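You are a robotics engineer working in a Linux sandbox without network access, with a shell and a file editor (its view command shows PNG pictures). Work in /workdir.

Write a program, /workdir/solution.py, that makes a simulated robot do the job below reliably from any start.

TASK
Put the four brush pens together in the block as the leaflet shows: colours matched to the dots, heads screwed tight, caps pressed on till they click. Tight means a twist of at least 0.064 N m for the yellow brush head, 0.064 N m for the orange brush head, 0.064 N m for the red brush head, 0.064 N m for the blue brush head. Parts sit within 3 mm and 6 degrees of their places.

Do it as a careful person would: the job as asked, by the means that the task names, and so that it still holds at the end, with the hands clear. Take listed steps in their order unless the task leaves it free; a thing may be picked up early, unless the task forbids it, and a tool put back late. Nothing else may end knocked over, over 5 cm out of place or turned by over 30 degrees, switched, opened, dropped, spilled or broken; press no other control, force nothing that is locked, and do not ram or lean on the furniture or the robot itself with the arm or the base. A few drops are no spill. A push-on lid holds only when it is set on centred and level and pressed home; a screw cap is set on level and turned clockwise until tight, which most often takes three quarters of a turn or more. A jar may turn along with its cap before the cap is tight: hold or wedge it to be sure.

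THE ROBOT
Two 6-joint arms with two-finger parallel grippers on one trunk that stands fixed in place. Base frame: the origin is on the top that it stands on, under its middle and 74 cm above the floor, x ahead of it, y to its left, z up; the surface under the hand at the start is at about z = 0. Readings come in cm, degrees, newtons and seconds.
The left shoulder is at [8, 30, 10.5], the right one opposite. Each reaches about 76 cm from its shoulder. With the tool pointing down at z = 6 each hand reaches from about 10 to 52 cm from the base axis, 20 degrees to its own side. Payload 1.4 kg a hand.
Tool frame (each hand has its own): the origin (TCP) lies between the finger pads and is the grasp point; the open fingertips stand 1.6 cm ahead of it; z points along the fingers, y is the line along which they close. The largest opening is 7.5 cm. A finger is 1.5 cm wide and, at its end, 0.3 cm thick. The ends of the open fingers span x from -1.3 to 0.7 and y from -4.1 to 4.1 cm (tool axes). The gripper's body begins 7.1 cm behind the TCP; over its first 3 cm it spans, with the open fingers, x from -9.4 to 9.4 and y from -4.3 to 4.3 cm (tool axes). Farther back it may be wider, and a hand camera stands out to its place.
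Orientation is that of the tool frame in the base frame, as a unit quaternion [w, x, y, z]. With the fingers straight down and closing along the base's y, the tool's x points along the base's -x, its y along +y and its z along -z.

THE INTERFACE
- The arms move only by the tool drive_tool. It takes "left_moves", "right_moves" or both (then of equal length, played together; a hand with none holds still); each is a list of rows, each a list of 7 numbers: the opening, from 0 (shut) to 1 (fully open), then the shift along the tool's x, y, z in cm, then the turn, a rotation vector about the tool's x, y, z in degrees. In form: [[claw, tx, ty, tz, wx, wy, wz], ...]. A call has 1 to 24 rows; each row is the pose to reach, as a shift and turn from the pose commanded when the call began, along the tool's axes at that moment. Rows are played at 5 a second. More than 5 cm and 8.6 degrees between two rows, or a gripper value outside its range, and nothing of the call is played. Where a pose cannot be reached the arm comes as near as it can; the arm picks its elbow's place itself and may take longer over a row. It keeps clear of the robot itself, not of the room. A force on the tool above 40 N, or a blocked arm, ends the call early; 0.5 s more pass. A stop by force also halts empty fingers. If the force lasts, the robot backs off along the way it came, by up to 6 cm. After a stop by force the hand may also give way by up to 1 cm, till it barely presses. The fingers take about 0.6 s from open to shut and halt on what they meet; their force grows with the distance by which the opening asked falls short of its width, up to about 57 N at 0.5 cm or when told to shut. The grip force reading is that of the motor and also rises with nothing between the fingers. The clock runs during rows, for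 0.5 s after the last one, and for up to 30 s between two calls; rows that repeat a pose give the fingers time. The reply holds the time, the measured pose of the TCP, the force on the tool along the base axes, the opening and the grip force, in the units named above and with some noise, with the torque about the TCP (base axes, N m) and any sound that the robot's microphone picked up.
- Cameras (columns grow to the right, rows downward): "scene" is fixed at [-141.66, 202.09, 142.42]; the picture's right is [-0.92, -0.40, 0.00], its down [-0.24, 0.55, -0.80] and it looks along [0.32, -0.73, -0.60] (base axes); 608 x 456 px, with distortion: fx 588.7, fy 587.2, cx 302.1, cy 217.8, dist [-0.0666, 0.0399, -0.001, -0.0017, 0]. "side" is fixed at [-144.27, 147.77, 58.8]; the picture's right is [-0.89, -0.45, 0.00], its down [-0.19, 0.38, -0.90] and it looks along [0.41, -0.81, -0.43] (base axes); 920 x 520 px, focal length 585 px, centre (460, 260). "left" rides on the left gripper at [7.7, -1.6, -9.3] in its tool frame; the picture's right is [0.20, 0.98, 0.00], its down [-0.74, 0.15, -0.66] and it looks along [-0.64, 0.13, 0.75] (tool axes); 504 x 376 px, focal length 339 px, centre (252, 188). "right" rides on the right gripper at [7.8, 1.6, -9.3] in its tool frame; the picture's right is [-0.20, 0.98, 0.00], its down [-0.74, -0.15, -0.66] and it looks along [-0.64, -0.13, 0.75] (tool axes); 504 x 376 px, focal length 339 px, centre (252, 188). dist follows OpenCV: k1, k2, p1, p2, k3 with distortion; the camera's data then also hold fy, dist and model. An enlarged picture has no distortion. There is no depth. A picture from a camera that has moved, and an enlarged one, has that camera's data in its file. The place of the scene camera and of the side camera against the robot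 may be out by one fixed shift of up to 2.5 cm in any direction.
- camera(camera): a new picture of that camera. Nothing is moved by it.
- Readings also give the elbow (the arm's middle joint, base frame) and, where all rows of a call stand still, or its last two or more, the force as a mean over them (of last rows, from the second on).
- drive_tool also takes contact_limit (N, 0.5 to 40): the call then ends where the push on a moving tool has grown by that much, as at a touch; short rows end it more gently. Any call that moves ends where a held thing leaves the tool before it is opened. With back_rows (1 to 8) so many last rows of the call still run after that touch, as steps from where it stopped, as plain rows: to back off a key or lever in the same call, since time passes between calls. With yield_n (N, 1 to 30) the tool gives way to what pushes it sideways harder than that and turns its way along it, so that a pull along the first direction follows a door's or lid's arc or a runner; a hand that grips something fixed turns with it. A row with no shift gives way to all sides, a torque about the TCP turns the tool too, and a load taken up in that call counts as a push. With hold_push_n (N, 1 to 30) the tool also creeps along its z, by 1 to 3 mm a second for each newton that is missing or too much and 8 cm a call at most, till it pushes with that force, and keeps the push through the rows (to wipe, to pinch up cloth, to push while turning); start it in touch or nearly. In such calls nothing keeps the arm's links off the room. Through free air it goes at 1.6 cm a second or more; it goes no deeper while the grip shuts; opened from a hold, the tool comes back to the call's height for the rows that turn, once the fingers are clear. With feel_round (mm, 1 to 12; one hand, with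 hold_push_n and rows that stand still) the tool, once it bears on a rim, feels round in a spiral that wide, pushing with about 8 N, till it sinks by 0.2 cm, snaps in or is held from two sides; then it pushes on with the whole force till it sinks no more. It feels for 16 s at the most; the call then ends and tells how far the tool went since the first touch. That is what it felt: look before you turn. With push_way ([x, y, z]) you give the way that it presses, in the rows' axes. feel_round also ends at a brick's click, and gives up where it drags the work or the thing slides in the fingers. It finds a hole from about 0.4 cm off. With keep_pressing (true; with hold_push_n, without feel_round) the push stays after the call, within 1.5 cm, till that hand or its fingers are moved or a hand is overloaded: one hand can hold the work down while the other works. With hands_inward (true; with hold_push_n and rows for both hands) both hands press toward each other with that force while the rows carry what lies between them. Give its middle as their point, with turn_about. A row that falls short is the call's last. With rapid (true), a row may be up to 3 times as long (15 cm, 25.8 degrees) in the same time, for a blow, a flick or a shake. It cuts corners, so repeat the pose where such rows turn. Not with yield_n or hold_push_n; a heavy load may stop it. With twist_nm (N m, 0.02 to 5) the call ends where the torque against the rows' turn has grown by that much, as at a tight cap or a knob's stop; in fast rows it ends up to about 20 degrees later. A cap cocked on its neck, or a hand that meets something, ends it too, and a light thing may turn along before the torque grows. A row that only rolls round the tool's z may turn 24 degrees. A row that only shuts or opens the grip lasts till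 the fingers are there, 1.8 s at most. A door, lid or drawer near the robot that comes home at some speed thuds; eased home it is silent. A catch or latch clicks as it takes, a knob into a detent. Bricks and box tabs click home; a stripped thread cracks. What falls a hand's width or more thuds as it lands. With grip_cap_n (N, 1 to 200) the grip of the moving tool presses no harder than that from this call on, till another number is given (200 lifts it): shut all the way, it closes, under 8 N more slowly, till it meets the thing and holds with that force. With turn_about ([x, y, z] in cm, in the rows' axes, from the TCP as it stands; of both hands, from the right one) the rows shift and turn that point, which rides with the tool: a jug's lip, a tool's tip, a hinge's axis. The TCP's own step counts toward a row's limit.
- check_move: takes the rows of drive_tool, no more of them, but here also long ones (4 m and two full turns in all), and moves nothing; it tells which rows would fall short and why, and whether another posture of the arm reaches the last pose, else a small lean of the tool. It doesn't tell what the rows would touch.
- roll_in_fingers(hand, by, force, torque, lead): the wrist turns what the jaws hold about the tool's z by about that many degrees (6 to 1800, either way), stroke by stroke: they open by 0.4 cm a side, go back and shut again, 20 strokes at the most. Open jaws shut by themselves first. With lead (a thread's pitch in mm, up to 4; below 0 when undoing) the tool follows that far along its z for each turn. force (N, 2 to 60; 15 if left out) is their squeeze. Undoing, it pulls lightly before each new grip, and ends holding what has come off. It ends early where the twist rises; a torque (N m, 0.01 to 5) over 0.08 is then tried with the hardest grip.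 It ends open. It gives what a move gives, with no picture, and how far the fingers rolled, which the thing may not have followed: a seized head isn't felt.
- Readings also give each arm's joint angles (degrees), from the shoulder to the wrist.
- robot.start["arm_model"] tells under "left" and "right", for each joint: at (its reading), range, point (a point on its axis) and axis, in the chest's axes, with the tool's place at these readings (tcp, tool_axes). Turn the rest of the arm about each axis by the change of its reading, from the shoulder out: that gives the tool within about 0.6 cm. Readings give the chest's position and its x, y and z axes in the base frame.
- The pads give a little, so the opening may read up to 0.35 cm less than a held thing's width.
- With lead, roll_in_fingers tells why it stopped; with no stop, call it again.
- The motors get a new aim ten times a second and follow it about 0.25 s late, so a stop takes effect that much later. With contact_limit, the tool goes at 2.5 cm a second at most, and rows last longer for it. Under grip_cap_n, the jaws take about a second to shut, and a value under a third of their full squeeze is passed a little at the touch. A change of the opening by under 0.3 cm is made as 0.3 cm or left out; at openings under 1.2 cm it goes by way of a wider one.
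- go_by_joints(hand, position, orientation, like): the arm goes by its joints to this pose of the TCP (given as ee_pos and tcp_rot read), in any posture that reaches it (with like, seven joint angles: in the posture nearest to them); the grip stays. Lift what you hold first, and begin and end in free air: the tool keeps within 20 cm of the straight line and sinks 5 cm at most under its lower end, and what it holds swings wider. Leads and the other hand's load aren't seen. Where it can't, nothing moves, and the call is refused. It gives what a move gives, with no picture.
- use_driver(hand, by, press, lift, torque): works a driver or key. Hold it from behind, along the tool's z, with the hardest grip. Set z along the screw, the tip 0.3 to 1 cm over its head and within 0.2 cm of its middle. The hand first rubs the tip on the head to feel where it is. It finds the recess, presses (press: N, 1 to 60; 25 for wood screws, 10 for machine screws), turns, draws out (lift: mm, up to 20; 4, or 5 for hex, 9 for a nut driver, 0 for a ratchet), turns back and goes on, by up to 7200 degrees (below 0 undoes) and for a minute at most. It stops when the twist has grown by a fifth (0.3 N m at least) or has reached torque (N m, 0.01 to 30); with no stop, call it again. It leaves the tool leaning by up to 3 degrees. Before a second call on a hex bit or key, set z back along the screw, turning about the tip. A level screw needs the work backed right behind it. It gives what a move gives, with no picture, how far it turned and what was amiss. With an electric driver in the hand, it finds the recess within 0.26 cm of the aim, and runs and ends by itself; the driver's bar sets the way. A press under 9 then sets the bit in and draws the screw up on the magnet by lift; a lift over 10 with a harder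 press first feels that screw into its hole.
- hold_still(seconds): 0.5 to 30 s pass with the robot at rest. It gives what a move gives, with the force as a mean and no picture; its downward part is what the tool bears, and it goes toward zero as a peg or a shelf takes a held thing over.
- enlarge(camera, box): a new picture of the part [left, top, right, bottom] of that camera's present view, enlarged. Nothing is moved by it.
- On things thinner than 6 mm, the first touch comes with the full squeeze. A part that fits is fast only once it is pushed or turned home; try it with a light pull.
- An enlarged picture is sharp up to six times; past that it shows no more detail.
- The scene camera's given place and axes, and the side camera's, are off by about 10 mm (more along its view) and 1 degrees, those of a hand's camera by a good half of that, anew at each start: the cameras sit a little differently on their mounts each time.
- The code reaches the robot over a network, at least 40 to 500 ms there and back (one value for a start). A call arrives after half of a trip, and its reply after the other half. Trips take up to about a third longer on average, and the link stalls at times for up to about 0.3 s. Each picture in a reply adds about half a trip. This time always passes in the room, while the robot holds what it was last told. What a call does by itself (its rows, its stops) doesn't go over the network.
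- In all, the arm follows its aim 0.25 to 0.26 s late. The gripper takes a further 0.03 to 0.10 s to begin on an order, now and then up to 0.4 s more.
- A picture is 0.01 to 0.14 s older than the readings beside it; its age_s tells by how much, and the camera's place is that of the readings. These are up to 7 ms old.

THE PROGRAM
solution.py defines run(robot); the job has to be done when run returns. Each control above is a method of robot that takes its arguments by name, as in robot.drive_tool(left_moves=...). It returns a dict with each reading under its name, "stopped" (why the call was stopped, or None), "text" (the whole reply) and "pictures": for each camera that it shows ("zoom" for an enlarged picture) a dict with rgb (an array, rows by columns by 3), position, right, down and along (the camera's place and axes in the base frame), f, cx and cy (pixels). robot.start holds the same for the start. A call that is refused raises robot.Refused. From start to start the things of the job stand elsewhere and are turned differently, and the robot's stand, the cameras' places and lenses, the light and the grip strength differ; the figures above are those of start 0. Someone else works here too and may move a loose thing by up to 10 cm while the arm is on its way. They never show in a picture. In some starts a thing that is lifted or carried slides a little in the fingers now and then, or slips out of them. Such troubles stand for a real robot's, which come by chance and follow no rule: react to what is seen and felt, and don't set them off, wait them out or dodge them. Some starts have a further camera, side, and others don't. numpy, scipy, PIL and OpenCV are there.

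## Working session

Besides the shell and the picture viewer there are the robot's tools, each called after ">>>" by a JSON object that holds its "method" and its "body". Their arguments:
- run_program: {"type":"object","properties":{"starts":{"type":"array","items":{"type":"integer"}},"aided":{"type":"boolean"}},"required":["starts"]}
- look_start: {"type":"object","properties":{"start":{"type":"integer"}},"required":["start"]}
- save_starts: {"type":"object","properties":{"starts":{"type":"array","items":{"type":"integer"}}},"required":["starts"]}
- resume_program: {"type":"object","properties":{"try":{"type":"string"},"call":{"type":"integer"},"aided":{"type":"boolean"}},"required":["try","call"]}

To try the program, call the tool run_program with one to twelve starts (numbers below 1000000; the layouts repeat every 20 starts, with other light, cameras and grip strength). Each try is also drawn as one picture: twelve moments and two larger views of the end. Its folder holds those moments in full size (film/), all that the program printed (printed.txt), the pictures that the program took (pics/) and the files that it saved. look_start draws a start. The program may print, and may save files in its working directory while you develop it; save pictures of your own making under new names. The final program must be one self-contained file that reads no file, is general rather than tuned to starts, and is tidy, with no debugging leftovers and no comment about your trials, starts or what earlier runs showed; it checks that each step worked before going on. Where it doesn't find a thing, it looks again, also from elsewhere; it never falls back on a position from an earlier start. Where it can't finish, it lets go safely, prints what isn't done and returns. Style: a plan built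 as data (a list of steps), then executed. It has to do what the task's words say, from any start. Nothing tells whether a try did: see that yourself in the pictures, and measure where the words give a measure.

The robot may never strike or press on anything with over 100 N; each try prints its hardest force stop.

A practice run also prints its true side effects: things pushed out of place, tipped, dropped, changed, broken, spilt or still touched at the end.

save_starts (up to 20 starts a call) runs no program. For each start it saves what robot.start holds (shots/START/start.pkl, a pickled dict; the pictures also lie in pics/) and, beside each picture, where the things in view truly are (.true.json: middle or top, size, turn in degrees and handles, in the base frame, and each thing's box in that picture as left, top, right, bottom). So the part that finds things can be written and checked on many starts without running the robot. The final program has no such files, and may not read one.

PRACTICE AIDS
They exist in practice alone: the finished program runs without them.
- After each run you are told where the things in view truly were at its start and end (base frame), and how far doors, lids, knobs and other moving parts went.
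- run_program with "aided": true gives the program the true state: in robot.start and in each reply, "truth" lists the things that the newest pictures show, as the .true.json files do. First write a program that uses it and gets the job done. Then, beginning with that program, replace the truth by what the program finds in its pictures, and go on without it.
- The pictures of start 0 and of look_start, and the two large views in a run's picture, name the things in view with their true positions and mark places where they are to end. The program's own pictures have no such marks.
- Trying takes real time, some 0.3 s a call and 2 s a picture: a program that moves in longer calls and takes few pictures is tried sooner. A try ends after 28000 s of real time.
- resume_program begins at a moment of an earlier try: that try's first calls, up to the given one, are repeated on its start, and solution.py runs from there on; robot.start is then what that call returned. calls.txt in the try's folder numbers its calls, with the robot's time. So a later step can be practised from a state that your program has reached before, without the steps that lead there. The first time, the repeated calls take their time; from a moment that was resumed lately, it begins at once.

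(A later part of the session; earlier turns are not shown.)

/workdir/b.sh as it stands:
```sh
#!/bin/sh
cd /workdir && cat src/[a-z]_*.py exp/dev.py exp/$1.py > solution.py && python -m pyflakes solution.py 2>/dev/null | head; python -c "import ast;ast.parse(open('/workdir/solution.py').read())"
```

```bash
cd /workdir && ./b.sh full && cat src/a_kin.py src/b_space.py src/c_vision.py
```

```text
import collections
import itertools

import cv2
import numpy as np
from scipy import ndimage, optimize
from scipy.spatial import ConvexHull
from scipy.spatial.transform import Rotation

# ---------------------------------------------------------------- geometry
# Lengths are in cm and angles in radians; a pose is a 4 x 4 matrix.

DEG = np.pi / 180
EX, EY, EZ = np.eye(3)


def unit(v):
    v = np.asarray(v, float)
    return v / np.maximum(np.linalg.norm(v, axis=-1, keepdims=True), 1e-12)


def rot(vector):
    return Rotation.from_rotvec(vector).as_matrix()


def rotvec(matrix):
    return Rotation.from_matrix(matrix).as_rotvec()


def pose(position=(0, 0, 0), axes=np.eye(3)):
    position, axes = np.asarray(position, float), np.asarray(axes, float)
    out = np.zeros(np.broadcast_shapes(position.shape[:-1], axes.shape[:-2]) + (4, 4))
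    out[..., :3, :3], out[..., :3, 3], out[..., 3, 3] = axes, position, 1
    return out


def inv(frame):
    back = np.swapaxes(frame[..., :3, :3], -1, -2)
    return pose(-(back @ frame[..., :3, 3:])[..., 0], back)


def apply(frame, points):
    return np.asarray(points, float) @ frame[:3, :3].T + frame[:3, 3]


def shifted(frame, shift):
    out = frame.copy()
    out[..., :3, 3] += shift
    return out


def nudge(six):
    """The small pose with shift six[:3] and rotation vector six[3:]."""
    return pose(six[:3], rot(six[3:]))


def as_six(frame):
    return np.concatenate([frame[:3, 3], rotvec(frame[:3, :3])])


def wrap(angle):
    return (angle + np.pi) % (2 * np.pi) - np.pi


def about(axis, angle):
    """Rotations about a coordinate axis (0, 1 or 2), for any array of angles."""
    angle = np.asarray(angle, float)
    out = np.zeros(angle.shape + (3, 3))
    i, j = (axis + 1) % 3, (axis + 2) % 3
    out[..., axis, axis] = 1
    out[..., i, i] = out[..., j, j] = np.cos(angle)
    out[..., j, i] = np.sin(angle)
    out[..., i, j] = -out[..., j, i]
    return out


# -------------------------------------------------------------- kinematics
# Joints: swing, shoulder, elbow, wrist pitch, wrist side swing, roll.

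HANDS = ("left", "right")
SIDE = {"left": 1, "right": -1}
OTHER = {"left": "right", "right": "left"}
DOWN = np.diag([-1.0, 1.0, -1.0])
SHOULDER_OUT, UPPER_ARM, WRIST = 2.0, 26.4, 7.4
FOREARM, FOREARM_BEND = np.hypot(24.5, 6.0), np.arctan2(6.0, 24.5)
WRIST_TO_TCP = np.array([4.4, 0.0, 16.63])
LOW = np.array([-148, -88, 2, -88, -88, -118]) * DEG
HIGH = np.array([148, 118, 175, 88, 88, 118]) * DEG


def arm_root(hand):
    return np.array([6.0, 30.0 * SIDE[hand], 10.5])


def joints_from_reading(hand, angles):
    a, s = np.asarray(angles) * DEG, SIDE[hand]
    return np.array([-s * a[0], a[1], a[3], a[4], s * (a[5] - np.pi / 2), s * a[6]])


def reading_from_joints(hand, q):
    s = SIDE[hand]
    return [float(a / DEG) for a in (-s * q[0], q[1], 0, q[2], q[3], s * q[4] + np.pi / 2, s * q[5])]


def links(hand, q):
    """Shoulder, elbow, both wrist centres and the tool's pose, for any array of joints."""
    q = np.asarray(q, float)
    out = np.stack([np.cos(q[..., 0]), np.sin(q[..., 0]), 0 * q[..., 0]], -1)

    def along(angle):
        return out * np.sin(angle)[..., None] + EZ * np.cos(angle)[..., None]

    pitch = q[..., 1] + q[..., 2] + q[..., 3]
    shoulder = arm_root(hand) + SHOULDER_OUT * out
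    elbow = shoulder + UPPER_ARM * along(q[..., 1])
    wrist = elbow + FOREARM * along(q[..., 1] + q[..., 2] - FOREARM_BEND)
    knuckle = wrist + WRIST * along(pitch)
    axes = about(2, q[..., 0]) @ about(1, pitch - np.pi) @ about(0, q[..., 4]) @ about(2, q[..., 5]) @ DOWN
    return shoulder, elbow, wrist, knuckle, pose(knuckle + axes @ WRIST_TO_TCP, axes)


def forward(hand, q):
    return links(hand, q)[-1]


def levers(hand, q, point):
    """How far a point of the tool moves for each radian of each joint: (6, 3)."""
    places = (forward(hand, q + 1e-5 * np.eye(7, 6)) @ np.append(point, 1))[:, :3]
    return (places[:6] - places[6]) / 1e-5


def solve(hand, tool):
    """Joints for any array of tool poses, and the room (radians) that they leave to their limits."""
    axes = tool[..., :3, :3]
    knuckle = tool[..., :3, 3] - axes @ WRIST_TO_TCP - arm_root(hand)
    swing = np.arctan2(knuckle[..., 1], knuckle[..., 0])
    m = about(2, -swing) @ axes @ DOWN
    side = -np.arcsin(np.clip(m[..., 1, 2], -1, 1))
    pitch = np.arctan2(m[..., 0, 2], m[..., 2, 2]) + np.pi
    roll = np.arctan2(m[..., 1, 0], m[..., 1, 1])
    out = np.hypot(knuckle[..., 0], knuckle[..., 1]) - SHOULDER_OUT - WRIST * np.sin(pitch)
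    up = knuckle[..., 2] - WRIST * np.cos(pitch)
    cosine = (out ** 2 + up ** 2 - UPPER_ARM ** 2 - FOREARM ** 2) / (2 * UPPER_ARM * FOREARM)
    bend = np.arccos(np.clip(cosine, -1, 1))
    shoulder = np.arctan2(out, up) - np.arctan2(FOREARM * np.sin(bend), UPPER_ARM + FOREARM * np.cos(bend))
    elbow = bend + FOREARM_BEND
    q = np.stack([swing, shoulder, elbow, pitch - shoulder - elbow, side, roll], -1)
    room = np.minimum(q - LOW, HIGH - q).min(-1)
    return q, np.minimum(room, (bend - 15 * DEG) / 2 - np.maximum(cosine - 1, 0))


def reading_pose(reply, hand):
    w, x, y, z = reply[hand + "_tcp_rot"]
    return pose(reply[hand + "_ee_pos"], Rotation.from_quat([x, y, z, w]).as_matrix())


def quaternion(axes):
    x, y, z, w = Rotation.from_matrix(axes).as_quat()
    return [float(w), float(x), float(y), float(z)]


# --------------------------------------------------------------- free space
# An arm is a set of balls; the bench is a list of boxes and cylinders.

MAX_OPEN = 7.5
FINGER_BALLS = np.array([  # tool x, tool z, radius
    (x, z, radius) for z, radius, front, back, count in (
        (1.35, 0.18, 0.42, -0.5, 2), (0.7, 0.21, 0.45, -1.0, 3), (0.0, 0.26, 0.4, -1.55, 3),
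        (-0.9, 0.33, 0.33, -2.3, 4), (-2.0, 0.5, 0.2, -3.2, 4), (-3.3, 0.75, -0.1, -4.2, 4),
        (-4.8, 1.0, -0.35, -5.3, 4), (-6.2, 1.15, -0.5, -8.3, 4)) for x in np.linspace(front, back, count)])
BODY_BALLS = np.array(  # tool x, y, z, radius
    [(x, y, -8.1, 1.15) for x in (-8.4, -6.4, -4.4, -2.4, -0.5) for y in (-3.2, 0.0, 3.2) if y or x in (-8.4, -0.5)]
    + [(-4.4, 0.0, z, 3.2) for z in (-11.0, -14.0, -17.5)] + [(-8.2, 0.0, -10.3, 1.5)])
CAMERA_BALLS = np.array([(8.7, -1.8, -10.7, 1.8), (6.0, -1.3, -11.4, 0.8), (4.0, -1.0, -11.7, 0.8),
                         (2.0, -0.7, -12.0, 0.8), (0.0, -0.3, -12.2, 0.8)])
LINK_RADII = (4.0, 3.6, 4.0, 3.6, 3.6, 3.8, 4.2, 5.5, 4.8)
N_FINGER = 2 * len(FINGER_BALLS)
N_HAND, N_LINK = N_FINGER + len(BODY_BALLS) + len(CAMERA_BALLS), len(LINK_RADII)


def hand_balls(hand, width, load=None):
    """Balls of the hand in the tool's frame: fingers first, then body, camera and load."""
    x, z, r = FINGER_BALLS.T
    fingers = [np.stack([x, s * (width / 2 + r), z, r], 1) for s in (1, -1)]
    camera = CAMERA_BALLS * [1, SIDE[hand], 1, 1]
    return np.vstack(fingers + [BODY_BALLS, camera] + ([] if load is None else [load]))


def arm_balls(hand, q, local):
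    """Centres (n, k, 3) and radii (k) of the hand's balls and the links' for joints (n, 6)."""
    shoulder, elbow, wrist, knuckle, tool = links(hand, q)
    on_hand = local[:, :3] @ np.swapaxes(tool[:, :3, :3], 1, 2) + tool[:, None, :3, 3]
    motor = (about(2, q[:, 0]) @ about(1, q[:, 1:4].sum(1) - np.pi))[:, :, 0]
    crook = elbow + 6.0 * (about(2, q[:, 0]) @ about(1, q[:, 1:3].sum(1) - np.pi / 2))[:, :, 2]
    centres = [knuckle + 5.6 * motor, (wrist + knuckle) / 2, wrist]
    centres += [wrist + t * (crook - wrist) for t in (0.2, 0.4, 0.6, 0.8)]
    centres += [elbow + t * (shoulder - elbow) for t in (0.0, 0.25)]
    return np.concatenate([on_hand, np.stack(centres, 1)], 1), np.concatenate([local[:, 3], LINK_RADII])


class Solid:
    """A box (three half sizes) or a cylinder along z (radius, half length) about its frame."""

    def __init__(self, frame, half):
        self.centre, self.axes, self.half = frame[:3, 3], frame[:3, :3], np.asarray(half, float)
        self.extent = np.abs(self.axes) @ self.half[[0, -2, -1]]

    def distance(self, points):
        local = np.abs((points - self.centre) @ self.axes)
        if len(self.half) == 2:
            local = np.stack([np.hypot(local[..., 0], local[..., 1]), local[..., 2]], -1)
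        over = local - self.half
        return np.linalg.norm(np.maximum(over, 0), axis=-1) + np.minimum(over.max(-1), 0)

    def blocks(self, eye, points, grow=0.0):
        """Whether its bounding box lies between the eye and each point."""
        start, way = (eye - self.centre) @ self.axes, (points - eye) @ self.axes
        way = np.where(np.abs(way) < 1e-9, 1e-9, way)
        half = self.half[[0, -2, -1]] + grow
        a, b = (-half - start) / way, (half - start) / way
        near, far = np.minimum(a, b).max(-1), np.maximum(a, b).min(-1)
        return (near < far) & (far > 0) & (near < 1)


def gaps(centres, radii, solids, far=5.0):
    """The free distance of each ball from the solids, up to far."""
    points = centres.reshape(-1, 3)
    size = np.broadcast_to(radii, centres.shape[:-1]).ravel()
    gap = np.full(len(points), far)
    for solid in solids:
        near = np.flatnonzero(np.abs(points[:, 1] - solid.centre[1]) < solid.extent[1] + size + gap)
        reach = (size + gap)[near, None]
        near = near[(np.abs(points[near] - solid.centre) < solid.extent + reach).all(1)]
        gap[near] = np.minimum(gap[near], solid.distance(points[near]) - size[near])
    return gap.reshape(centres.shape[:-1])


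def ball_gaps(centres, radii, others, other_radii):
    """The least distance between each set of balls and one other set."""
    squares = (centres ** 2).sum(-1)[..., None] + (others ** 2).sum(-1) - 2 * centres @ others.T
    return (np.sqrt(np.maximum(squares, 0)) - radii[:, None] - other_radii).min((-1, -2))


def balls_block(eye, points, centres, radii):
    """Whether any ball lies on the line of sight from an eye to each point."""
    way = points - eye
    to_ball = centres - np.asarray(eye)[..., None, :]
    t = np.clip((to_ball * way[:, None]).sum(-1) / (way ** 2).sum(-1)[:, None], 0, 1)
    return (np.linalg.norm(to_ball - t[..., None] * way[:, None], axis=-1) < radii).any(1)


def joint_line(a, b, step=2.0 * DEG):
    count = int(np.ceil(np.abs(b - a).max() / step)) + 1
    return a + np.linspace(0, 1, max(count, 2))[:, None] * (b - a)


def find_path(start, goal, free, rng):
    """Corner points of a free path in joint space (two growing trees), or None."""
    def clear(a, b):
        line = joint_line(a, b)
        return free(line[::5]).all() and free(line).all()

    def samples(count):
        centres = start + rng.uniform(-0.5, 1.5, (count, 1)).clip(0, 1) * (goal - start)
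        scatter = rng.normal((0, -15, 0, -10, 0, 0), (22, 18, 22, 30, 28, 28), (count, 6)) * DEG
        q = np.clip(centres + scatter * rng.uniform(0.15, 1.5, (count, 1)), LOW + 6 * DEG, HIGH - 6 * DEG)
        q = q[(q[:, 2] > 32 * DEG) & free(q)]
        return q[np.argsort(np.linalg.norm(q - start, axis=1) + np.linalg.norm(q - goal, axis=1))]

    if clear(start, goal):
        return [start, goal]
    trees = ([[start]], [[goal]])
    for sample in itertools.chain.from_iterable(samples(120) for _ in range(4)):
        grown = []
        for tree in trees:
            nearest = sorted(tree[1:], key=lambda path: np.abs(path[-1] - sample).max())[:2]
            grown.append(next((path + [sample] for path in tree[:1] + nearest if clear(path[-1], sample)), None))
            if grown[-1]:
                tree.append(grown[-1])
        if all(grown):
            return grown[0] + grown[1][-2::-1]
    return None


# ------------------------------------------------------------------ pictures
# Things are drawn as convex pieces, whose outlines are matched to the pictures' edges.

COLOURS = ("yellow", "orange", "red", "blue")
MATERIALS = COLOURS + ("paint", "mat", "wood", "grey", "white", "black", "hole")
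NEUTRAL = np.isin(MATERIALS, ("grey", "white"))
PLAIN_EDGE = 0.15
MAT_TINT = np.array([62.0, 88.0, 81.0])


def ramp(value, zero, one):
    return np.clip((value - zero) / (one - zero), 0, 1)


def band(value, a, b, c, d):
    return np.minimum(ramp(value, a, b), ramp(value, d, c))


def hue_saturation_value(rgb):
    hsv = cv2.cvtColor(np.ascontiguousarray(rgb, np.float32), cv2.COLOR_RGB2HSV)
    return (hsv[..., 0] + 60) % 360 - 60, hsv[..., 1], hsv[..., 2]


def mat_colour(rgb):
    """The median colour of the green mat in a raw picture, or None."""
    rgb = cv2.GaussianBlur(rgb, (0, 0), 1.5)[::3, ::3] / 255
    h, s, v = hue_saturation_value(rgb)
    green = (h > 110) & (h < 200) & (s > 0.16) & (v > 0.16)
    return np.median(rgb[green], 0) if green.sum() > 400 else None


def material_maps(rgb):
    """For each pixel, how well its colour suits each material (0 to 1)."""
    h, s, v = hue_saturation_value(cv2.GaussianBlur(rgb, (0, 0), 0.7))
    lit = ramp(v, 0.05, 0.12)
    plain = ramp(s - 0.008 / (v + 0.01), 0.25, 0.17)
    mat = band(h, 95, 130, 190, 205) * band(s, 0.1, 0.18, 0.6, 0.7) * ramp(v, 0.02, 0.06)
    plain = plain * (1 - mat)
    paints = [
        band(h, 36, 40, 60, 68) * ramp(s + 0.015 * np.clip(h - 42, 0, 10), 0.52, 0.64) * lit,
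        band(h, 8, 13, 27, 33) * ramp(s + 0.015 * np.clip(27 - h, -4, 8), 0.6, 0.72) * lit,
        band(h, -25, -15, 6, 11) * ramp(s, 0.38, 0.52) * lit,
        band(h, 203, 212, 240, 250) * ramp(s, 0.3, 0.45) * lit]
    return np.stack(paints + [
        np.max(paints, 0),
        mat,
        band(h, 14, 22, 46, 60) * band(s, 0.06, 0.14, 0.6, 0.72) * ramp(v * s, 0.035, 0.07),
        plain * ramp(v, -0.1, 0.2),
        plain * ramp(v, 0.1, 0.45),
        plain * ramp(v, 0.5, 0.36),
        ramp(v / (ndimage.maximum_filter(v, 25) + 0.01), 0.9, 0.55)], -1).astype(np.float16)


class Shot:
    """A hand camera's picture. Its pose is first the expected one and then the measured one."""

    def __init__(self, picture, gain, camera):
        self.rgb = (picture["rgb"] * (gain / 255)).astype(np.float32)
        self.maps = material_maps(self.rgb)
        self.light = np.log(cv2.GaussianBlur(self.rgb.mean(2), (0, 0), 1.0) + 0.08)
        self.f, self.centre = picture["f"], np.array([picture["cx"], picture["cy"]]) - 0.5
        self.size = np.array(self.rgb.shape[1::-1])
        self.camera, self.gain, self.covers, self.arm = camera, gain, [], None

    def project(self, points):
        seen = apply(inv(self.camera), points)
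        return seen[..., :2] / np.maximum(seen[..., 2:], 1e-3) * self.f + self.centre

    def rays(self, pixels):
        flat = (np.asarray(pixels, float) - self.centre) / self.f
        return np.concatenate([flat, np.ones_like(flat[..., :1])], -1) @ self.camera[:3, :3].T

    def on_level(self, pixels, height):
        rays, eye = self.rays(pixels), self.camera[:3, 3]
        return eye + rays * ((height - eye[2]) / np.minimum(rays[..., 2:], -1e-3))

    def shows(self, pixels, margin=3):
        return ((pixels > margin) & (pixels < self.size - 1 - margin)).all(-1)

    def suits(self, pixels, material):
        cell = np.clip((pixels + 0.5).astype(int), 0, self.size - 1)
        return self.maps[cell[..., 1], cell[..., 0], material].astype(np.float32)

    def bounds(self, pixels, normals, material):
        """How much it looks as if a material ended between the pixels less and plus the normals."""
        inside, outside = (np.clip((pixels + s * normals + 0.5).astype(int), 0, self.size - 1) for s in (-1, 1))
        inner, outer = (self.maps[at[..., 1], at[..., 0], material].astype(np.float32) for at in (inside, outside))
        apart = 1 - 0.85 * outer
        if NEUTRAL[material].any():
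            step = self.light[inside[..., 1], inside[..., 0]] - self.light[outside[..., 1], outside[..., 0]]
            apart = np.maximum(apart, 0.8 * NEUTRAL[material] * ramp(np.abs(step), 0.05, 0.4))
        return inner * apart

    def flow(self, points, pivot):
        """How the points' pixels move with a shift and a turn about the pivot: (n, 2, 6)."""
        seen = apply(inv(self.camera), points)
        lens = np.zeros((len(points), 2, 3))
        lens[:, 0, 0] = lens[:, 1, 1] = 1
        lens[:, :, 2] = -seen[:, :2] / seen[:, 2:]
        shift = (lens * (self.f / seen[:, 2])[:, None, None]) @ self.camera[:3, :3].T
        return np.concatenate([shift, np.cross((points - pivot)[:, None], shift)], 2)


def camera_pose(picture):
    u, _, v = np.linalg.svd(np.stack([picture["right"], picture["down"], picture["along"]], 1))
    return pose(picture["position"], u @ v)


class Piece:
    """A convex piece of one material. One that has a facing is flat and seen from that side only."""

    def __init__(self, corners, material, facing=None, weight=1.0):
        self.corners, self.material = np.asarray(corners, float), MATERIALS.index(material)
        self.facing, self.weight = facing, weight
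        if facing is None:
            self.planes = np.unique(ConvexHull(self.corners).equations.round(5), axis=0)

    def moved(self, frame):
        facing = None if self.facing is None else frame[:3, :3] @ self.facing
        return Piece(apply(frame, self.corners), MATERIALS[self.material], facing, self.weight)

    def entry(self, frame, eye, points):
        """Where (0 at the eye, 1 at the point) each line of sight enters the piece; inf if it misses."""
        back = inv(frame)
        start, ends = apply(back, eye), apply(back, points)
        middle = (self.corners.min(0) + self.corners.max(0)) / 2
        radius = np.linalg.norm(self.corners - middle, axis=1).max()
        near = np.linalg.norm(np.cross(unit(ends - start), middle - start), axis=1) < radius
        out = np.full(len(points), np.inf)
        if near.any():
            slope = (ends[near] - start) @ self.planes[:, :3].T + 1e-12
            t = -(self.planes[:, :3] @ start + self.planes[:, 3]) / slope
            first, last = np.where(slope < 0, t, 0).max(1), np.where(slope > 0, t, np.inf).min(1)
            out[near] = np.where(first < last, first, np.inf)
        return out


def first_hit(eye, points, bodies):
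    """The nearest entry of each line of sight into the bodies, and the material there."""
    nearest, material = np.full(len(points), np.inf), np.full(len(points), -1)
    for pieces, frame in bodies:
        for piece in pieces:
            if piece.facing is None:
                entry = piece.entry(frame, eye, points)
                material[entry < nearest] = piece.material
                nearest = np.minimum(nearest, entry)
    return nearest, material


class Outline:
    """Points along the visible outlines of a body's pieces, with their outward normals in the picture."""

    def __init__(self, shot, pieces, frame, others=(), spacing=4.0, margin=3.0):
        eye, rows = shot.camera[:3, 3], [np.zeros((0, 8))]
        for index, piece in enumerate(pieces):
            corners = apply(frame, piece.corners)
            corners = corners[(corners - eye) @ shot.camera[:3, 2] > 1.0]
            if len(corners) < 3 or not piece.weight:
                continue
            if piece.facing is not None and (frame[:3, :3] @ piece.facing) @ unit(eye - corners.mean(0)) < 0.1:
                continue
            pixels = shot.project(corners)
            ring = cv2.convexHull(pixels.astype(np.float32), returnPoints=False)[:, 0]
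            after = np.roll(ring, -1)
            sides = pixels[after] - pixels[ring]
            ends = np.concatenate([[0], np.cumsum(np.linalg.norm(sides, axis=1))])
            marks = np.arange(spacing / 2, ends[-1], spacing)
            side = np.searchsorted(ends, marks, "right") - 1
            t = (marks - ends[side]) / (ends[side + 1] - ends[side])
            depth = (corners - eye) @ shot.camera[:3, 2]
            a, b = ring[side], after[side]
            t = t * depth[a] / (t * depth[a] + (1 - t) * depth[b])
            rows.append(np.column_stack([corners[a] + t[:, None] * (corners[b] - corners[a]),
                                         unit(sides[side, ::-1] * [1, -1]),
                                         np.tile([piece.material, piece.weight, index], (len(t), 1))]))
        rows = np.vstack(rows)
        self.whole = len(rows)
        rows = rows[shot.shows(shot.project(rows[:, :3]))]
        points, pixels = rows[:, :3], shot.project(rows[:, :3])
        depth = ((points - eye) @ shot.camera[:3, 2])[:, None]
        beside = [eye + shot.rays(pixels + s * margin * rows[:, 3:5]) * depth for s in (1, -1)]
        slack = 1 - 0.12 / np.linalg.norm(points - eye, axis=1)
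        others = list(others) + shot.covers
        outside, behind = first_hit(eye, beside[0], others + [(pieces, frame)])
        keep = (first_hit(eye, points, [(pieces, frame)])[0] > slack) & (first_hit(eye, beside[1], others)[0] > slack)
        keep &= (behind != rows[:, 5]) & ((outside > slack) | (first_hit(eye, beside[0], others)[0] > slack))
        rows = rows[keep]
        self.points, self.pixels, self.normals = rows[:, :3], pixels[keep], rows[:, 3:5]
        self.material, self.weight, self.piece = rows[:, 5].astype(int), rows[:, 6], rows[:, 7].astype(int)

    def __len__(self):
        return len(self.points)


def edge_offsets(shot, outline, reach):
    """The three likeliest edges along each normal: their offsets in pixels and their strengths.

    Any edge has a strength of up to PLAIN_EDGE, one where the right material ends of up to 1.
    """
    steps = np.arange(-reach - 5, reach + 5.01, 0.5)
    at = (outline.pixels[:, None] + steps[:, None] * outline.normals[:, None]).astype(np.float32)
    along = (outline.normals[:, None, ::-1] * [1, -1]).astype(np.float32)
    rgb = sum(cv2.remap(shot.rgb, at + s * along, None, cv2.INTER_LINEAR, borderMode=cv2.BORDER_REPLICATE)
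              for s in (-1.2, 0, 1.2)) / 3
    slope = np.linalg.norm(ndimage.gaussian_filter1d(rgb, 1.3, axis=1, order=1), axis=2) * 2
    suits = ndimage.uniform_filter1d(shot.suits(at, outline.material[:, None]), 7, axis=1)
    light = ndimage.uniform_filter1d(rgb.mean(2), 5, axis=1) + 0.03
    inner, outer = np.roll(suits, 6, 1), np.roll(suits, -5, 1)
    step = np.log(np.roll(light, -5, 1) / np.roll(light, 5, 1))
    black, hole = (outline.material[:, None] == MATERIALS.index(name) for name in ("black", "hole"))
    stands_out = ramp(np.where(NEUTRAL[outline.material, None], 0.7 * np.abs(step), step * (black | hole)), 0.05, 0.36)
    contrast = slope / (light + 0.1)
    strength = np.maximum(np.where(hole, stands_out, inner * np.maximum(1 - 0.75 * outer, stands_out)), PLAIN_EDGE)
    strength *= contrast / (contrast + 0.06)
    before, after = np.roll(slope, 1, 1), np.roll(slope, -1, 1)
    strength *= (slope >= before) & (slope > after) & (np.abs(steps) <= reach) & shot.shows(at, 1)
    exact = steps + 0.25 * (before - after) / np.minimum(before + after - 2 * slope, -1e-6)
    best = np.argsort(-strength, 1)[:, :3]
    return np.clip(np.take_along_axis(exact, best, 1), -99, 99), np.take_along_axis(strength, best, 1)


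class Fit:
    """The pose of a body that best suits some pictures, near a guess.

    spread (6 x k) holds the ways in which the guess may be wrong, as shifts and turns about the pivot.
    """

    def __init__(self, shots, pieces, guess, spread, pivot=None, others=(), spacing=4.0, search=True):
        self.shots, self.pieces, self.guess, self.others, self.spacing = shots, pieces, guess, others, spacing
        self.spread = np.diag(spread) if np.ndim(spread) == 1 else spread
        self.pivot = guess[:3, 3] if pivot is None else pivot
        self.error = np.zeros(self.spread.shape[1])
        if search:
            self.search()
        for reach, scales in ((7, (4.0, 3.0, 2.0, 1.5, 1.0)), (3, (1.0, 0.8, 0.7, 0.7))):
            self.refine(reach, scales)

    @property
    def frame(self):
        return pose(self.pivot) @ nudge(self.spread @ self.error) @ pose(-self.pivot) @ self.guess

    def outlines(self, spacing):
        pivot = self.pivot + (self.spread @ self.error)[:3]
        found = [(shot, Outline(shot, self.pieces, self.frame, self.others, spacing)) for shot in self.shots]
        return [(shot, line, shot.flow(line.points, pivot)) for shot, line in found if len(line)]

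    def search(self):
        """Tries many poses for the one whose outline has its own materials just inside it."""
        rng, size = np.random.default_rng(0), len(self.error)
        for width in (1.0, 0.3):
            views = self.outlines(1.5 * self.spacing)
            if not views:
                return
            swing = max(np.median(np.linalg.norm(flow @ self.spread, axis=(1, 2))) for _, _, flow in views)
            if swing * width < 3:
                return
            tries = rng.normal(size=(1500, size)) * width * rng.uniform(0.3, 1.5, (1500, 1))
            for round_ in range(7):
                gap = max(2.0, min(6.0, swing * width / 3) * 0.8 ** round_)
                score = np.hstack([self.contrast(*view, tries, gap) for view in views]).mean(1)
                score -= 0.004 * ((self.error + tries) ** 2).sum(1)
                elite = tries[np.argsort(-score)[:30]]
                noise = rng.normal(size=(500, 30)) @ (elite - elite.mean(0)) / np.sqrt(30)
                noise = noise * rng.uniform(0.1, 1, (500, 1)) + rng.normal(size=(500, size)) / swing
                tries = np.vstack([elite, elite[rng.integers(0, 15, 500)] + noise])
            self.error = self.error + elite[0]

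    def contrast(self, shot, line, flow, tries, gap):
        some = slice(None, None, 1 + len(line) // 250)
        moved = line.pixels[some] + (tries @ (flow[some] @ self.spread).reshape(-1, tries.shape[1]).T).reshape(
            len(tries), -1, 2)
        return shot.bounds(moved, gap * line.normals[some], line.material[some])

    def refine(self, reach, scales):
        views = self.outlines(self.spacing)
        if not views:
            self.information, self.count = np.zeros((6, 6)), 0
            self.match = self.quality = self.seen = 0.0
            return
        offsets, strength = (np.vstack(part) for part in zip(*[edge_offsets(s, line, reach) for s, line, _ in views]))
        across = np.vstack([np.einsum("ni,nij->nj", line.normals, flow) for _, line, flow in views])
        trust = np.concatenate([line.weight for _, line, _ in views])
        slope, start = across @ self.spread, self.error
        for scale in scales:
            miss = offsets - (slope @ (self.error - start))[:, None]
            vote = strength * np.exp(-0.5 * (miss / scale) ** 2)
            total = vote.sum(1) + 1e-9
            weight = trust * total / (total + 0.25) * total.clip(0, 0.5) * 2 / max(scale, 1.0) ** 2
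            pull = slope.T @ (weight * (vote * miss).sum(1) / total) - self.error
            self.error = self.error + np.linalg.solve(slope.T @ (weight[:, None] * slope) + np.eye(len(start)), pull)
        self.information = across.T @ (weight[:, None] * across)
        self.count = int((total > PLAIN_EDGE).sum())
        self.match, self.quality = self.count / len(total), float(total.sum() / (len(total) + 20))
        self.seen = max(len(line) / line.whole for _, line, _ in views)
        self.views, self.votes, self.miss = views, total, (vote * miss).sum(1) / total
```

```bash
cd /workdir && cat src/d_things.py src/e_arm.py
```

```text
# -------------------------------------------------------------------- things
# A part's frame has its origin at the foot and z toward the top. The bench's frame lies on the
# table under the block's middle, with x away from the robot and y along the row of holes.

KINDS = ("barrel", "cartridge", "head", "cap")
LENGTH = {"barrel": 8.6, "cartridge": 9.2, "head": 5.8, "cap": 3.7}
RADIUS = {"barrel": 0.89, "cartridge": 0.58, "head": 1.08, "cap": 0.99}
SEAT = {"barrel": 0.0, "cartridge": 0.6, "head": 8.0, "cap": 10.8}  # over the barrel's foot
MOUTH = {"barrel": 2.8, "cartridge": 8.0, "head": 1.8, "cap": 3.05}  # over the seat, where a part meets its pen
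RIM = {"barrel": 2.8, "cartridge": 8.0, "head": 0.6, "cap": 1.17}  # over the seat, where it may be caught
ENTERED = {"barrel": 2.5, "cartridge": 7.88, "head": 1.0, "cap": 1.0}  # over the seat, where it is surely in
MAT_HALF, MAT_TOP = (14.95, 40.97), 0.9
BLOCK_HALF, BLOCK_TOP, HOLE_HALF, HOLE_FLOOR = (3.6, 11.59), 4.9, 0.96, 2.1
HOLES = [(0.6, y) for y in (8.4, 2.8, -2.8, -8.4)]
DOTS = [(-2.1, y) for _, y in HOLES]
RACKS = {"barrel": ((2.5, 10.73), (8.0, 27.8), 3.5), "cartridge": ((2.0, 10.73), (8.0, -27.8), 4.3)}
SLOTS = {kind: [(x, y + 5.2 * (i - 1.5), 1.3) for i in range(4)] for kind, (_, (x, y), _) in RACKS.items()}
PEGS, PEG_RADIUS, PEG_TOP = [(-4.0, y) for slots in SLOTS.values() for _, y, _ in slots], 0.52, 1.95
WALLS = [((51, 0, 0), (15, 150, 150)), ((0, -76, 0), (150, 15, 150))]
ROBOT = [Solid(pose((-3, 0, 35)), (7, 35))] + [Solid(pose(arm_root(hand) - 3.5 * EZ), (6.5, 7)) for hand in HANDS]
UNEXPLORED = [Solid(pose((48, 0, 0)), (30, 70, 12)), Solid(pose((54, 0, 0)), (10, 45, 29)),
              Solid(pose((0, -61, 0)), (150, 15, 150))]
TABLE = Solid(pose((0, 0, -50)), (200, 200, 50))


def ring(radius, z, centre=(0, 0)):
    angles = np.arange(20) * np.pi / 10
    return np.stack([centre[0] + radius * np.cos(angles), centre[1] + radius * np.sin(angles), z + 0 * angles], 1)


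def lathe(*profile, centre=(0, 0)):
    return np.vstack([ring(radius, z, centre) for radius, z in profile])


def slab(half, heights, centre=(0, 0)):
    xs, ys = (np.linspace(-h, h, int(h / 1.5) + 2) for h in half)
    return np.array([(centre[0] + x, centre[1] + y, z) for z in heights for x in xs for y in ys
                     if abs(x) == half[0] or abs(y) == half[1]])


def box(frame, half, top, centre=(0, 0)):
    return Solid(frame @ pose((*centre, top / 2 - 1)), (*half, top / 2 + 1))


def part_pieces(kind, colour):
    if kind == "barrel":
        square = [(a * x, b * y, z) for z in (0, 8.0) for a in (1, -1) for b in (1, -1)
                  for x, y in ((0.855, 0.66), (0.8, 0.8), (0.66, 0.855))]
        return [Piece(square, colour), Piece(lathe((0.76, 8.0), (0.76, 8.57)), colour),
                Piece(ring(0.62, 8.57), "hole", EZ, 0.3)]
    if kind == "cartridge":
        return [Piece(lathe((0.37, 0), (0.57, 0.18), (0.57, 1.62)), colour),
                Piece(lathe((0.58, 1.62), (0.58, 2.43)), "white"),
                Piece(lathe((0.57, 2.43), (0.57, 6.77)), colour),
                Piece(lathe((0.58, 6.77), (0.58, 7.58)), "white"),
                Piece(lathe((0.57, 7.58), (0.57, 9.02), (0.37, 9.2)), colour)]
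    if kind == "head":
        return [Piece(lathe((1.1, 0), (1.1, 2.52), (0.92, 2.79)), "grey"),
                Piece(lathe((0.72, 2.77), (0.72, 3.58), (0.46, 3.97)), colour),
                Piece(lathe((0.34, 3.97), (0.39, 4.7), (0.04, 5.8)), "white")]
    return [Piece(lathe((1.0, 0), (1.0, 3.31), (0.83, 3.69)), colour)]


def finger_pieces(s):
    def piece(weight, *rows):
        return Piece([(x, s * y, z) for x, z, *ys in rows for y in ys], "black", weight=weight)

    return [piece(1, (0.667, 1.431, -0.035, 0.24), (-0.412, 1.382, -0.035, 0.23), (-0.749, 1.182, -0.035, 0.23),
                  (-4.491, -3, 0.166, 0.4), (0.655, -1.155, 0.166, 0.722)),
            piece(1, (0.655, -1.155, 0.166, 0.722), (0.666, -3, 0.166, 1.471), (-3, -3, 0.2, 0.4)),
            piece(0, (-4.59, -3, 0, 0.5), (0.72, -2.95, 0, 1.52), (-1.9, -5.5, 0, 2.2), (-5.8, -4, 0, 1),
                  (0.7, -5.5, 0, 2.3), (0.7, -7, 0, 2.3), (-7.5, -7, 0, 2.2))]


FINGERS = {s: finger_pieces(s) for s in (1, -1)}
PALM = [Piece(slab((5.2, 4.3), (-7.1, -9.3), (-4.3, 0)), "black", weight=0),
        Piece(lathe((3.2, -9.3), (3.2, -20), centre=(-4.4, 0)), "black", weight=0)]
FURNITURE = ([Piece(slab(MAT_HALF, [MAT_TOP]), "mat", EZ, 0.5)]
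             + [Piece(slab(half, (MAT_TOP, top), centre), "wood") for half, centre, top in RACKS.values()]
             + [Piece(lathe((PEG_RADIUS, MAT_TOP), (PEG_RADIUS, PEG_TOP), centre=peg), "wood") for peg in PEGS])
BLOCK = ([Piece(slab(BLOCK_HALF, (1.43, BLOCK_TOP)), "wood")]
         + [Piece(slab((HOLE_HALF, HOLE_HALF), [BLOCK_TOP], hole), "hole", EZ) for hole in HOLES]
         + [Piece(ring(0.79, BLOCK_TOP, dot), "paint", EZ) for dot in DOTS])


def lying_axes(heading):
    """The axes of a part that lies with its top toward the heading; its x points down."""
    return about(2, heading) @ about(1, np.pi / 2)


class Part:
    def __init__(self, kind, colour):
        self.kind, self.colour, self.name = kind, colour, f"{colour} {kind}"
        self.length, self.radius, self.pieces = LENGTH[kind], RADIUS[kind], part_pieces(kind, colour)
        self.frame = self.last_seen = None
        self.held = self.mounted = self.done = False
        self.sureness = 0.0  # that its ends are not mistaken for each other
        self.troubles = 0

    def lose(self):
        self.last_seen = self.last_seen if self.frame is None else self.middle
        self.frame, self.held, self.mounted, self.sureness = None, False, False, 0.0

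    def point(self, height):
        return apply(self.frame, (0, 0, height))

    @property
    def middle(self):
        return self.point(self.length / 2)

    @property
    def upright(self):
        return abs(self.frame[2, 2]) > 0.8

    @property
    def end_for_end(self):
        return pose(self.length * EZ, about(1, np.pi))

    def solids(self):
        frame, r = self.frame, self.radius
        if self.kind == "head":
            return [Solid(frame @ pose((0, 0, 1.4)), (r, 1.4)), Solid(frame @ pose((0, 0, 4.3)), (0.6, 1.5))]
        half = (r, r, self.length / 2) if self.kind == "barrel" else (r, self.length / 2)
        return [Solid(frame @ pose((0, 0, self.length / 2)), half)]

    def balls(self, frame):
        heights = np.linspace(0.6 * self.radius, self.length - 0.6 * self.radius, int(self.length) + 1)
        return np.column_stack([apply(frame, heights[:, None] * EZ), np.full(len(heights), 1.2 * self.radius)])

    def spread(self, frame, shift, turn):
        """Ways for a fit to move it: shifts along the base's axes and turns about its own."""
        out = np.zeros((6, 6))
        out[:3, :3] = np.diag(np.broadcast_to(shift, 3))
        out[3:, 3:] = frame[:3, :3] * np.broadcast_to(turn, 3) * DEG
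        return out if self.kind == "barrel" else out[:, :5]


class Bench:
    """All that is known of the work place."""

    def __init__(self):
        self.frame = self.block = None
        self.parts = {(kind, colour): Part(kind, colour) for kind in KINDS for colour in COLOURS}
        self.dot_votes = np.zeros((len(COLOURS), len(DOTS)))

    def resting(self, skip=()):
        return [p for p in self.parts.values() if p.frame is not None and not p.held and p not in skip]

    def loose(self):
        return [p for p in self.resting() if not p.mounted]

    def missing(self):
        return [p for p in self.parts.values() if p.frame is None]

    @property
    def leaflet(self):
        return Solid(self.frame @ pose(16.7 * EX, about(1, 27 * DEG)) @ pose((5, 0, 14)), (5, 32, 17))

    def ground(self):
        return [TABLE] + ([] if self.frame is None else [box(self.frame, MAT_HALF, MAT_TOP)])

    def obstacles(self, skip=()):
        if self.frame is None:
            return ROBOT + UNEXPLORED
        out = ROBOT + [self.leaflet, box(self.block, np.add(BLOCK_HALF, 0.1), BLOCK_TOP)]
        out += [Solid(self.frame @ pose(centre), half) for centre, half in WALLS]
        out += [Solid(self.frame @ pose((*peg, 0)), (PEG_RADIUS, PEG_TOP)) for peg in PEGS]
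        for kind, (half, centre, top) in RACKS.items():
            out.append(box(self.frame, half, 10.6 if kind in self.unseen_kinds() else top, centre))
        return out + [solid for part in self.resting(skip) for solid in part.solids()]

    def bodies(self, skip=()):
        return [(FURNITURE, self.frame), (BLOCK, self.block)] + [(p.pieces, p.frame) for p in self.resting(skip)]

    def unseen_kinds(self):
        return sorted({part.kind for part in self.missing() if part.last_seen is None})

    def unseen_slots(self):
        """Stand-ins for what may still stand unseen in the racks."""
        feet = [part.point(0) for part in self.resting()]
        frames = [(kind, self.frame @ pose(slot)) for kind in self.unseen_kinds() for slot in SLOTS.get(kind, ())]
        return [(self.parts[kind, COLOURS[0]].pieces, frame) for kind, frame in frames
                if all(np.linalg.norm(foot - frame[:3, 3]) > 1 for foot in feet)]

    def inside_mat(self, point):
        """How far a point is inside the mat's edge, seen from above."""
        return (MAT_HALF - np.abs(apply(inv(self.frame), point)[..., :2])).min(-1)

    def level(self, point):
        """The height of what a thing would rest on at this place."""
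        tops = [(box(self.frame, half, 99, centre), top) for half, centre, top in RACKS.values()]
        tops += [(box(self.block, BLOCK_HALF, 99), BLOCK_TOP), (box(self.frame, MAT_HALF, 99), MAT_TOP)]
        return next((top for column, top in tops if column.distance(point) < 0), 0.0)

    def in_rack(self, part):
        return part.frame is not None and any(
            np.linalg.norm(apply(self.frame, slot) - part.point(0)) < 0.5 for slot in SLOTS.get(part.kind, ()))

    def pen(self, part):
        """The parts that a part's pen has before it."""
        return [self.parts[kind, part.colour] for kind in KINDS[:KINDS.index(part.kind)]]

    def seat(self, part):
        """The pose that a part has in the finished pen."""
        barrel, foot = self.parts["barrel", part.colour], self.block @ pose((*self.hole(part.colour), HOLE_FLOOR))
        return (barrel.frame if barrel.mounted and part is not barrel else foot) @ pose(SEAT[part.kind] * EZ)

    def off_seat(self, part):
        """How far a part's foot is from its seat, sideways and upward, and how much it leans."""
        off = inv(self.seat(part)) @ part.frame
        return np.linalg.norm(off[:2, 3]), off[2, 3], np.arccos(np.clip(off[2, 2], -1, 1))

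    def on_pen(self, part):
        aside, over, lean = self.off_seat(part)
        return aside < 0.5 and -0.6 < over < ENTERED[part.kind] and lean < 15 * DEG

    def hole(self, colour):
        """Where the hole beside the dot of this colour is, in the block's frame."""
        _, dots = optimize.linear_sum_assignment(-self.dot_votes)
        return HOLES[dots[COLOURS.index(colour)]]


# ---------------------------------------------------------------------- arms

class Trouble(Exception):
    """A step did not go as planned."""


def gravity_torque(hand, q):
    """What the arm's own weight does to each joint, in N m."""
    shoulder, elbow, wrist, knuckle, tool = links(hand, q[..., None, :] + 1e-4 * np.eye(7, 6))
    palm = tool @ np.array([-4.0, 0, -11, 1])
    energy = 0.0981 * (0.75 * shoulder + 1.25 * elbow + 0.95 * wrist + 0.4 * knuckle + 0.9 * palm[..., :3])[..., 2]
    return (energy[..., 6:] - energy[..., :6]) / 1e-4


class Calibration:
    """How an arm's true pose differs from its readings, learnt from its pictures of the bench.

    The values are: the root's pose (6), the camera's seat (6), and for the joints their zeros (6),
    their sag under weight (5), the wrist's play (3) and the swing's backlash (1).
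    """

    USUAL = np.r_[np.zeros(18), 0.03, 0.005, 0.27, 0.22, 0.02, 0.12, 0.12, 0.12, -0.09] * DEG
    SPREAD = np.r_[1.2, 1.2, 0.4, np.array([0.8, 1.2, 1.5]) * DEG, [0.5] * 3,
                   np.r_[[0.4] * 3, [1.6] * 6, 0.02, 0.02, 0.12, 0.15, 0.1, [0.06] * 3, 0.04] * DEG]
    NOISE = np.diag(np.r_[[0.04] * 3, [0.07 * DEG] * 3] ** 2)

    def __init__(self, hand, mount):
        self.hand, self.mount = hand, mount
        self.state, self.covariance = np.zeros(len(self.USUAL)), np.eye(len(self.USUAL))
        self.views, self.fingers = [], None

    def unpack(self, state=None):
        values = self.USUAL + self.SPREAD * (self.state if state is None else state)
        root = pose(arm_root(self.hand))
        return root @ nudge(values[:6]) @ inv(root), self.mount @ nudge(values[6:12]), values[12:]

    def joint_terms(self, q, sense):
        """What each of the joints' values adds to each joint: (..., 6, 15)."""
        torque = gravity_torque(self.hand, q)[..., None] * np.eye(6)
        backlash = np.eye(6, 1) * np.asarray(sense)[..., None, None] + 0 * torque[..., :1]
        return np.concatenate([np.eye(6) + 0 * torque, torque[..., 1:], np.tanh(torque[..., 3:] / 0.03), backlash], -1)

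    def tool(self, q, sense=0.0):
        root, _, joints = self.unpack()
        return root @ forward(self.hand, q + self.joint_terms(q, sense) @ joints)

    def rough_room(self, tools):
        return solve(self.hand, inv(self.unpack()[0]) @ tools)[1]

    def joints(self, tools, sense=0.0):
        """The readings at which the tool truly has these poses, and their room to the limits."""
        root, _, joints = self.unpack()
        true, room = solve(self.hand, inv(root) @ tools)
        q = true - self.joint_terms(true - joints[:6], sense) @ joints
        return q, np.minimum(room, np.minimum(q - LOW, HIGH - q).min(-1))

    def balls(self, q, local):
        root, _, joints = self.unpack()
        centres, radii = arm_balls(self.hand, q + self.joint_terms(q, 0.0) @ joints, local)
        return apply(root, centres), radii

    def misses(self, q, sense, cameras, pivots):
        """How far the modelled cameras are from the given ones, and how that changes with the state."""
        terms, out = self.joint_terms(q, sense), []
        for step in np.eye(len(self.state) + 1, len(self.state), -1) * 1e-3:
            root, mount, joints = self.unpack(self.state + step)
            off = pose(-pivots) @ root @ forward(self.hand, q + terms @ joints) @ mount @ inv(cameras) @ pose(pivots)
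            if self.fingers is not None:
                off = np.concatenate([off, [mount @ inv(self.fingers)]])
            out.append(np.hstack([off[:, :3, 3], rotvec(off[:, :3, :3])]))
        return out[0], np.stack([(row - out[0]) / 1e-3 for row in out[1:]], -1)

    def doubt(self, q, sense, camera, pivot):
        """The ways in which a modelled camera pose may still be wrong, as a fit's spread."""
        slope = self.misses(q[None], np.array([sense]), camera[None], pivot[None])[1][0]
        return np.linalg.cholesky(2 * slope @ self.covariance @ slope.T + 8 * self.NOISE)

    def add(self, q, sense, camera, pivot, information):
        weight = 1.5 * information @ np.linalg.inv(np.eye(6) + 1.5 * self.NOISE @ information)
        self.views = [view for view in self.views if np.abs(view[0] - q).max() > 4 * DEG]
        self.views.append((q, sense, camera, pivot, weight))
        self.update()

    def update(self):
        *views, weights = (np.array(column) for column in zip(*self.views))
        if self.fingers is not None:
            weights = np.concatenate([weights, [np.diag(np.r_[[0.03] * 3, [0.5 * DEG] * 3] ** -2)]])
        for _ in range(3 if len(weights) < 12 else 1):
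            miss, slope = self.misses(*views)
            surprise = np.einsum("ni,nij,nj->n", miss, weights, miss)
            for trust in range(3):
                weighted = (weights / (1 + trust * surprise / 80)[:, None, None]) @ slope
                self.covariance = np.linalg.inv(np.einsum("nik,nil->kl", weighted, slope) + np.eye(len(self.state)))
                step = -self.covariance @ (np.einsum("nik,ni->k", weighted, miss) + self.state)
                surprise = np.einsum("ni,nij,nj->n", miss + slope @ step, weights, miss + slope @ step)
            self.state = self.state + step


class Arm:
    """One arm: its commands, its readings and what it holds. Poses are true ones unless called read."""

    FRICTION = np.array([0.08, 0.13, 0.12, 0.53, 0.47, 0.55]) * DEG
    GIVE = np.array([0.13, 0.13, 0.13, 4.5, 4.5, 4.5]) * DEG / 100  # for each N cm

    def __init__(self, robot, hand):
        self.robot, self.hand = robot, hand
        self.take(robot.start)
        picture = robot.start["pictures"].get(hand) or robot.camera(camera=hand)["pictures"][hand]
        self.model = Calibration(hand, inv(self.read) @ camera_pose(picture))
        self.command, self.aim, self.in_step = self.read, self.q, True
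        self.lead, self.trim, self.sent_trim = np.zeros((3, 6))
        self.opening, self.load, self.grip = MAX_OPEN, None, None
        self.tints, self.clicks, self.tries = [], 0, 0

    def take(self, reply):
        self.read = reading_pose(reply, self.hand)
        self.q = solve(self.hand, self.read)[0]
        self.width = reply[self.hand + "_grip_width"]
        self.force = np.array(reply.get(self.hand + "_mean force") or reply[self.hand + "_wrist_force"], float)
        self.torque = np.array(reply[self.hand + "_wrist_torque"], float)

    @property
    def sense(self):
        return self.lead[0] / self.FRICTION[0]

    @property
    def tool(self):
        return self.model.tool(self.q, self.sense)

    def balls(self, q=None, width=None):
        load = None if self.load is None else self.load.balls(self.grip)
        local = hand_balls(self.hand, self.width if width is None else width, load)
        return self.model.balls(self.q[None] if q is None else q, local)

    def bodies(self, tool=None):
        tool = self.tool if tool is None else tool
        return [(FINGERS[s], tool @ pose(s * self.width / 2 * EY)) for s in FINGERS] + [(PALM, tool)]

    def play(self, commands, **options):
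        """Sends poses, as they are to be read, as rows. Returns the last reply."""
        for first in range(0, len(commands), 24):
            chunk = commands[first:first + 24]
            steps = [as_six(inv(self.command) @ command) / np.repeat([1, DEG], 3) for command in chunk]
            rows = [[float(self.opening / MAX_OPEN), *map(float, step)] for step in steps]
            reply = self.robot.drive_tool(**{self.hand + "_moves": rows}, **options)
            self.command = chunk[-1]
            self.take(reply)
            self.clicks += any(line.startswith("heard") and ("snap" in line or "click" in line)
                               for line in reply["text"].lower().splitlines())
            if reply["stopped"]:
                self.lose_step()
                break
        if self.load is not None:
            self.load.frame = self.tool @ self.grip
            if self.width < self.load.radius:
                part, self.load = self.load, None
                part.lose()
                raise Trouble(f"the {part.name} slipped out of the {self.hand} hand")
        return reply

    def lose_step(self):
        """After a call that moved by itself, the commanded pose is known only roughly."""
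        self.command, self.aim, self.in_step = self.read, self.q, False
        self.lead, self.trim, self.sent_trim = np.zeros((3, 6))

    def get_in_step(self):
        """Commands the present pose outright, in free air."""
        try:
            reply = self.robot.go_by_joints(hand=self.hand, position=[float(x) for x in self.read[:3, 3]],
                                            orientation=quaternion(self.read[:3, :3]),
                                            like=reading_from_joints(self.hand, self.q))
        except self.robot.Refused:
            return
        self.lose_step()
        self.take(reply)
        self.in_step = True

    def follow(self, corners, speed=18.0, turn=34.0, rest=1, care=1.0, **options):
        """Moves through corners in joint space, leading each joint by its friction.

        speed (cm/s) and turn (degrees/s) are divided by care, which may differ from corner to corner.
        """
        legs = [np.linspace(a, b, 10 + int(np.abs(b - a).max() / (0.2 * DEG)))
                for a, b in zip([self.aim, *corners], corners)]
        path = np.vstack(legs)
        leads, self.sent_trim = np.linspace(self.sent_trim, self.trim, len(path)), self.trim
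        for lead, step in zip(leads, np.diff(path, axis=0, prepend=path[:1])):
            self.lead = np.clip(self.lead + step * self.FRICTION / (0.1 * DEG), -self.FRICTION, self.FRICTION)
            lead += self.lead
        poses = np.concatenate([[self.command], forward(self.hand, path + leads)])
        steps = inv(poses[:-1]) @ poses[1:]
        seconds = np.maximum(np.linalg.norm(steps[:, :3, 3], axis=1) / speed,
                             np.linalg.norm(rotvec(steps[:, :3, :3]), axis=1) / (turn * DEG))
        seconds = np.cumsum(seconds * np.repeat(np.broadcast_to(care, len(legs)), [len(leg) for leg in legs]))
        count = int(5 * seconds[-1]) + 1
        pace = np.r_[0.4, np.ones(count - 1), 0.5, 0.2] if count > 2 else np.ones(count)
        rows = np.searchsorted(seconds, np.cumsum(pace)[:-1] / pace.sum() * seconds[-1]) + 1
        self.aim = path[-1]
        return self.play(list(poses[rows]) + [poses[-1]] * (1 + rest), **options)

    def glide(self, tool, **options):
        """Moves the tool along a straight line."""
        start = self.model.tool(self.aim, self.sense)
        way = as_six(inv(start) @ tool)
        count = int(np.linalg.norm(way[:3]) + np.linalg.norm(way[3:]) / (3 * DEG)) + 1
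        return self.trace(np.array([start @ nudge(way * (i + 1) / count) for i in range(count)]), **options)

    def trace(self, tools, **options):
        """Moves the tool through poses that lie close together."""
        swing = self.model.joints(tools)[0][:, 0] - self.model.joints(self.model.tool(self.aim, self.sense))[0][0]
        q, room = self.model.joints(tools, np.clip(self.sense + swing / (0.1 * DEG), -1, 1))
        if room.min() < -1 * DEG:
            raise Trouble(f"the {self.hand} arm does not reach that far")
        return self.follow(list(q), **options)

    def offset(self, tool, point):
        """Where a point of the tool (in its frame) is from where it would be at a pose."""
        return apply(self.tool, point) - apply(tool, point)

    def steer(self, tool, point):
        """Trims the next moves of the three big joints by how far a point of the tool is off its place at a pose."""
        miss = self.offset(tool, point)
        change = np.linalg.solve(levers(self.hand, self.aim, point)[:3].T, -0.7 * miss.clip(-0.3, 0.3))
        self.trim = self.trim + np.r_[change.clip(-DEG, DEG), 0, 0, 0]

    def feel_in(self, tool, point, rim, widest):
        """Leans a point of the tool lightly on a rim, and circles ever wider till it sinks past that.

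        The rim is a height over the point's place at a pose.
        """
        free, lever = self.trim, levers(self.hand, self.aim, point)[:, 2]
        self.trim = free - self.GIVE * lever * np.clip(0.55 / (self.GIVE @ lever ** 2), 1.4, 6.0)
        stopped, turn = self.glide(shifted(tool, rim * EZ), speed=1.6)["stopped"], np.linspace(0, 1, 13)[1:, None]
        first = height = self.offset(tool, point)[2]
        note("feel", self.load, 0.0, self.offset(tool, point), self.force)
        for radius in np.arange(0.1, widest, 0.06):
            if stopped or height < np.clip(first, rim, rim + 0.2) - 0.2:
                break
            spiral = (radius + 0.06 * turn) * (np.cos(2 * np.pi * turn) * EX + np.sin(2 * np.pi * turn) * EY)
            stopped = self.trace(pose(spiral + rim * EZ) @ tool, speed=2.5, rest=0)["stopped"]
            height = self.offset(tool, point)[2]
            note("feel", self.load, radius, self.offset(tool, point), self.force)
        if stopped:
            raise Trouble(f"the {self.hand} arm was stopped while it felt its way")
        self.trim = free
        self.glide(shifted(tool, (height - 0.2) * EZ), speed=3.0)

    def push(self, tool, point, end, most, till_click=False):
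        """Drives a point of the tool straight down, to a height over its place at a pose or to the most force.

        The soft joints are led by as much as the force bends them, which keeps the tool on its line.
        """
        free, force, moved, height = self.trim, np.clip(self.force[2], 0, 8), 0.1, self.offset(tool, point)[2]
        clicks = self.clicks if till_click else np.inf
        for _ in range(70):
            lever = levers(self.hand, self.aim, point)[:, 2]
            if height < end + 0.05 or self.force[2] > most or force > 1.6 * most or self.clicks > clicks:
                break
            goal = max(height - np.clip(2 * moved, 0.1, 0.3 + 0.5 * (height > end + 1.5)), end)
            here, there = self.model.joints(np.array([shifted(tool, h * EZ) for h in (height, goal)]), self.sense)[0]
            self.sent_trim, self.aim = self.sent_trim + self.aim - here, here
            self.trim = free - self.GIVE * lever * max(force, 0)
            if self.follow([there], speed=3.0, turn=12.0)["stopped"]:
                raise Trouble(f"the {self.hand} arm was stopped while it pushed")
            miss = self.offset(tool, point)
            moved, height = height - miss[2], miss[2]
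            force += np.clip((height - goal) / (self.GIVE @ lever ** 2) + 1.5 * (moved < 0.08), -4, 4)
            note("push", miss, moved, force, self.force, self.width)
            if np.linalg.norm(miss[:2]) > 0.9:
                break
        self.trim = free
        self.glide(shifted(tool, (height + 0.01 * force) * EZ), speed=4.0)
        return self.offset(tool, point)[2]

    def set_opening(self, opening, squeeze=200.0):
        self.opening = opening
        return self.play([self.command] * 3, grip_cap_n=float(squeeze))
```

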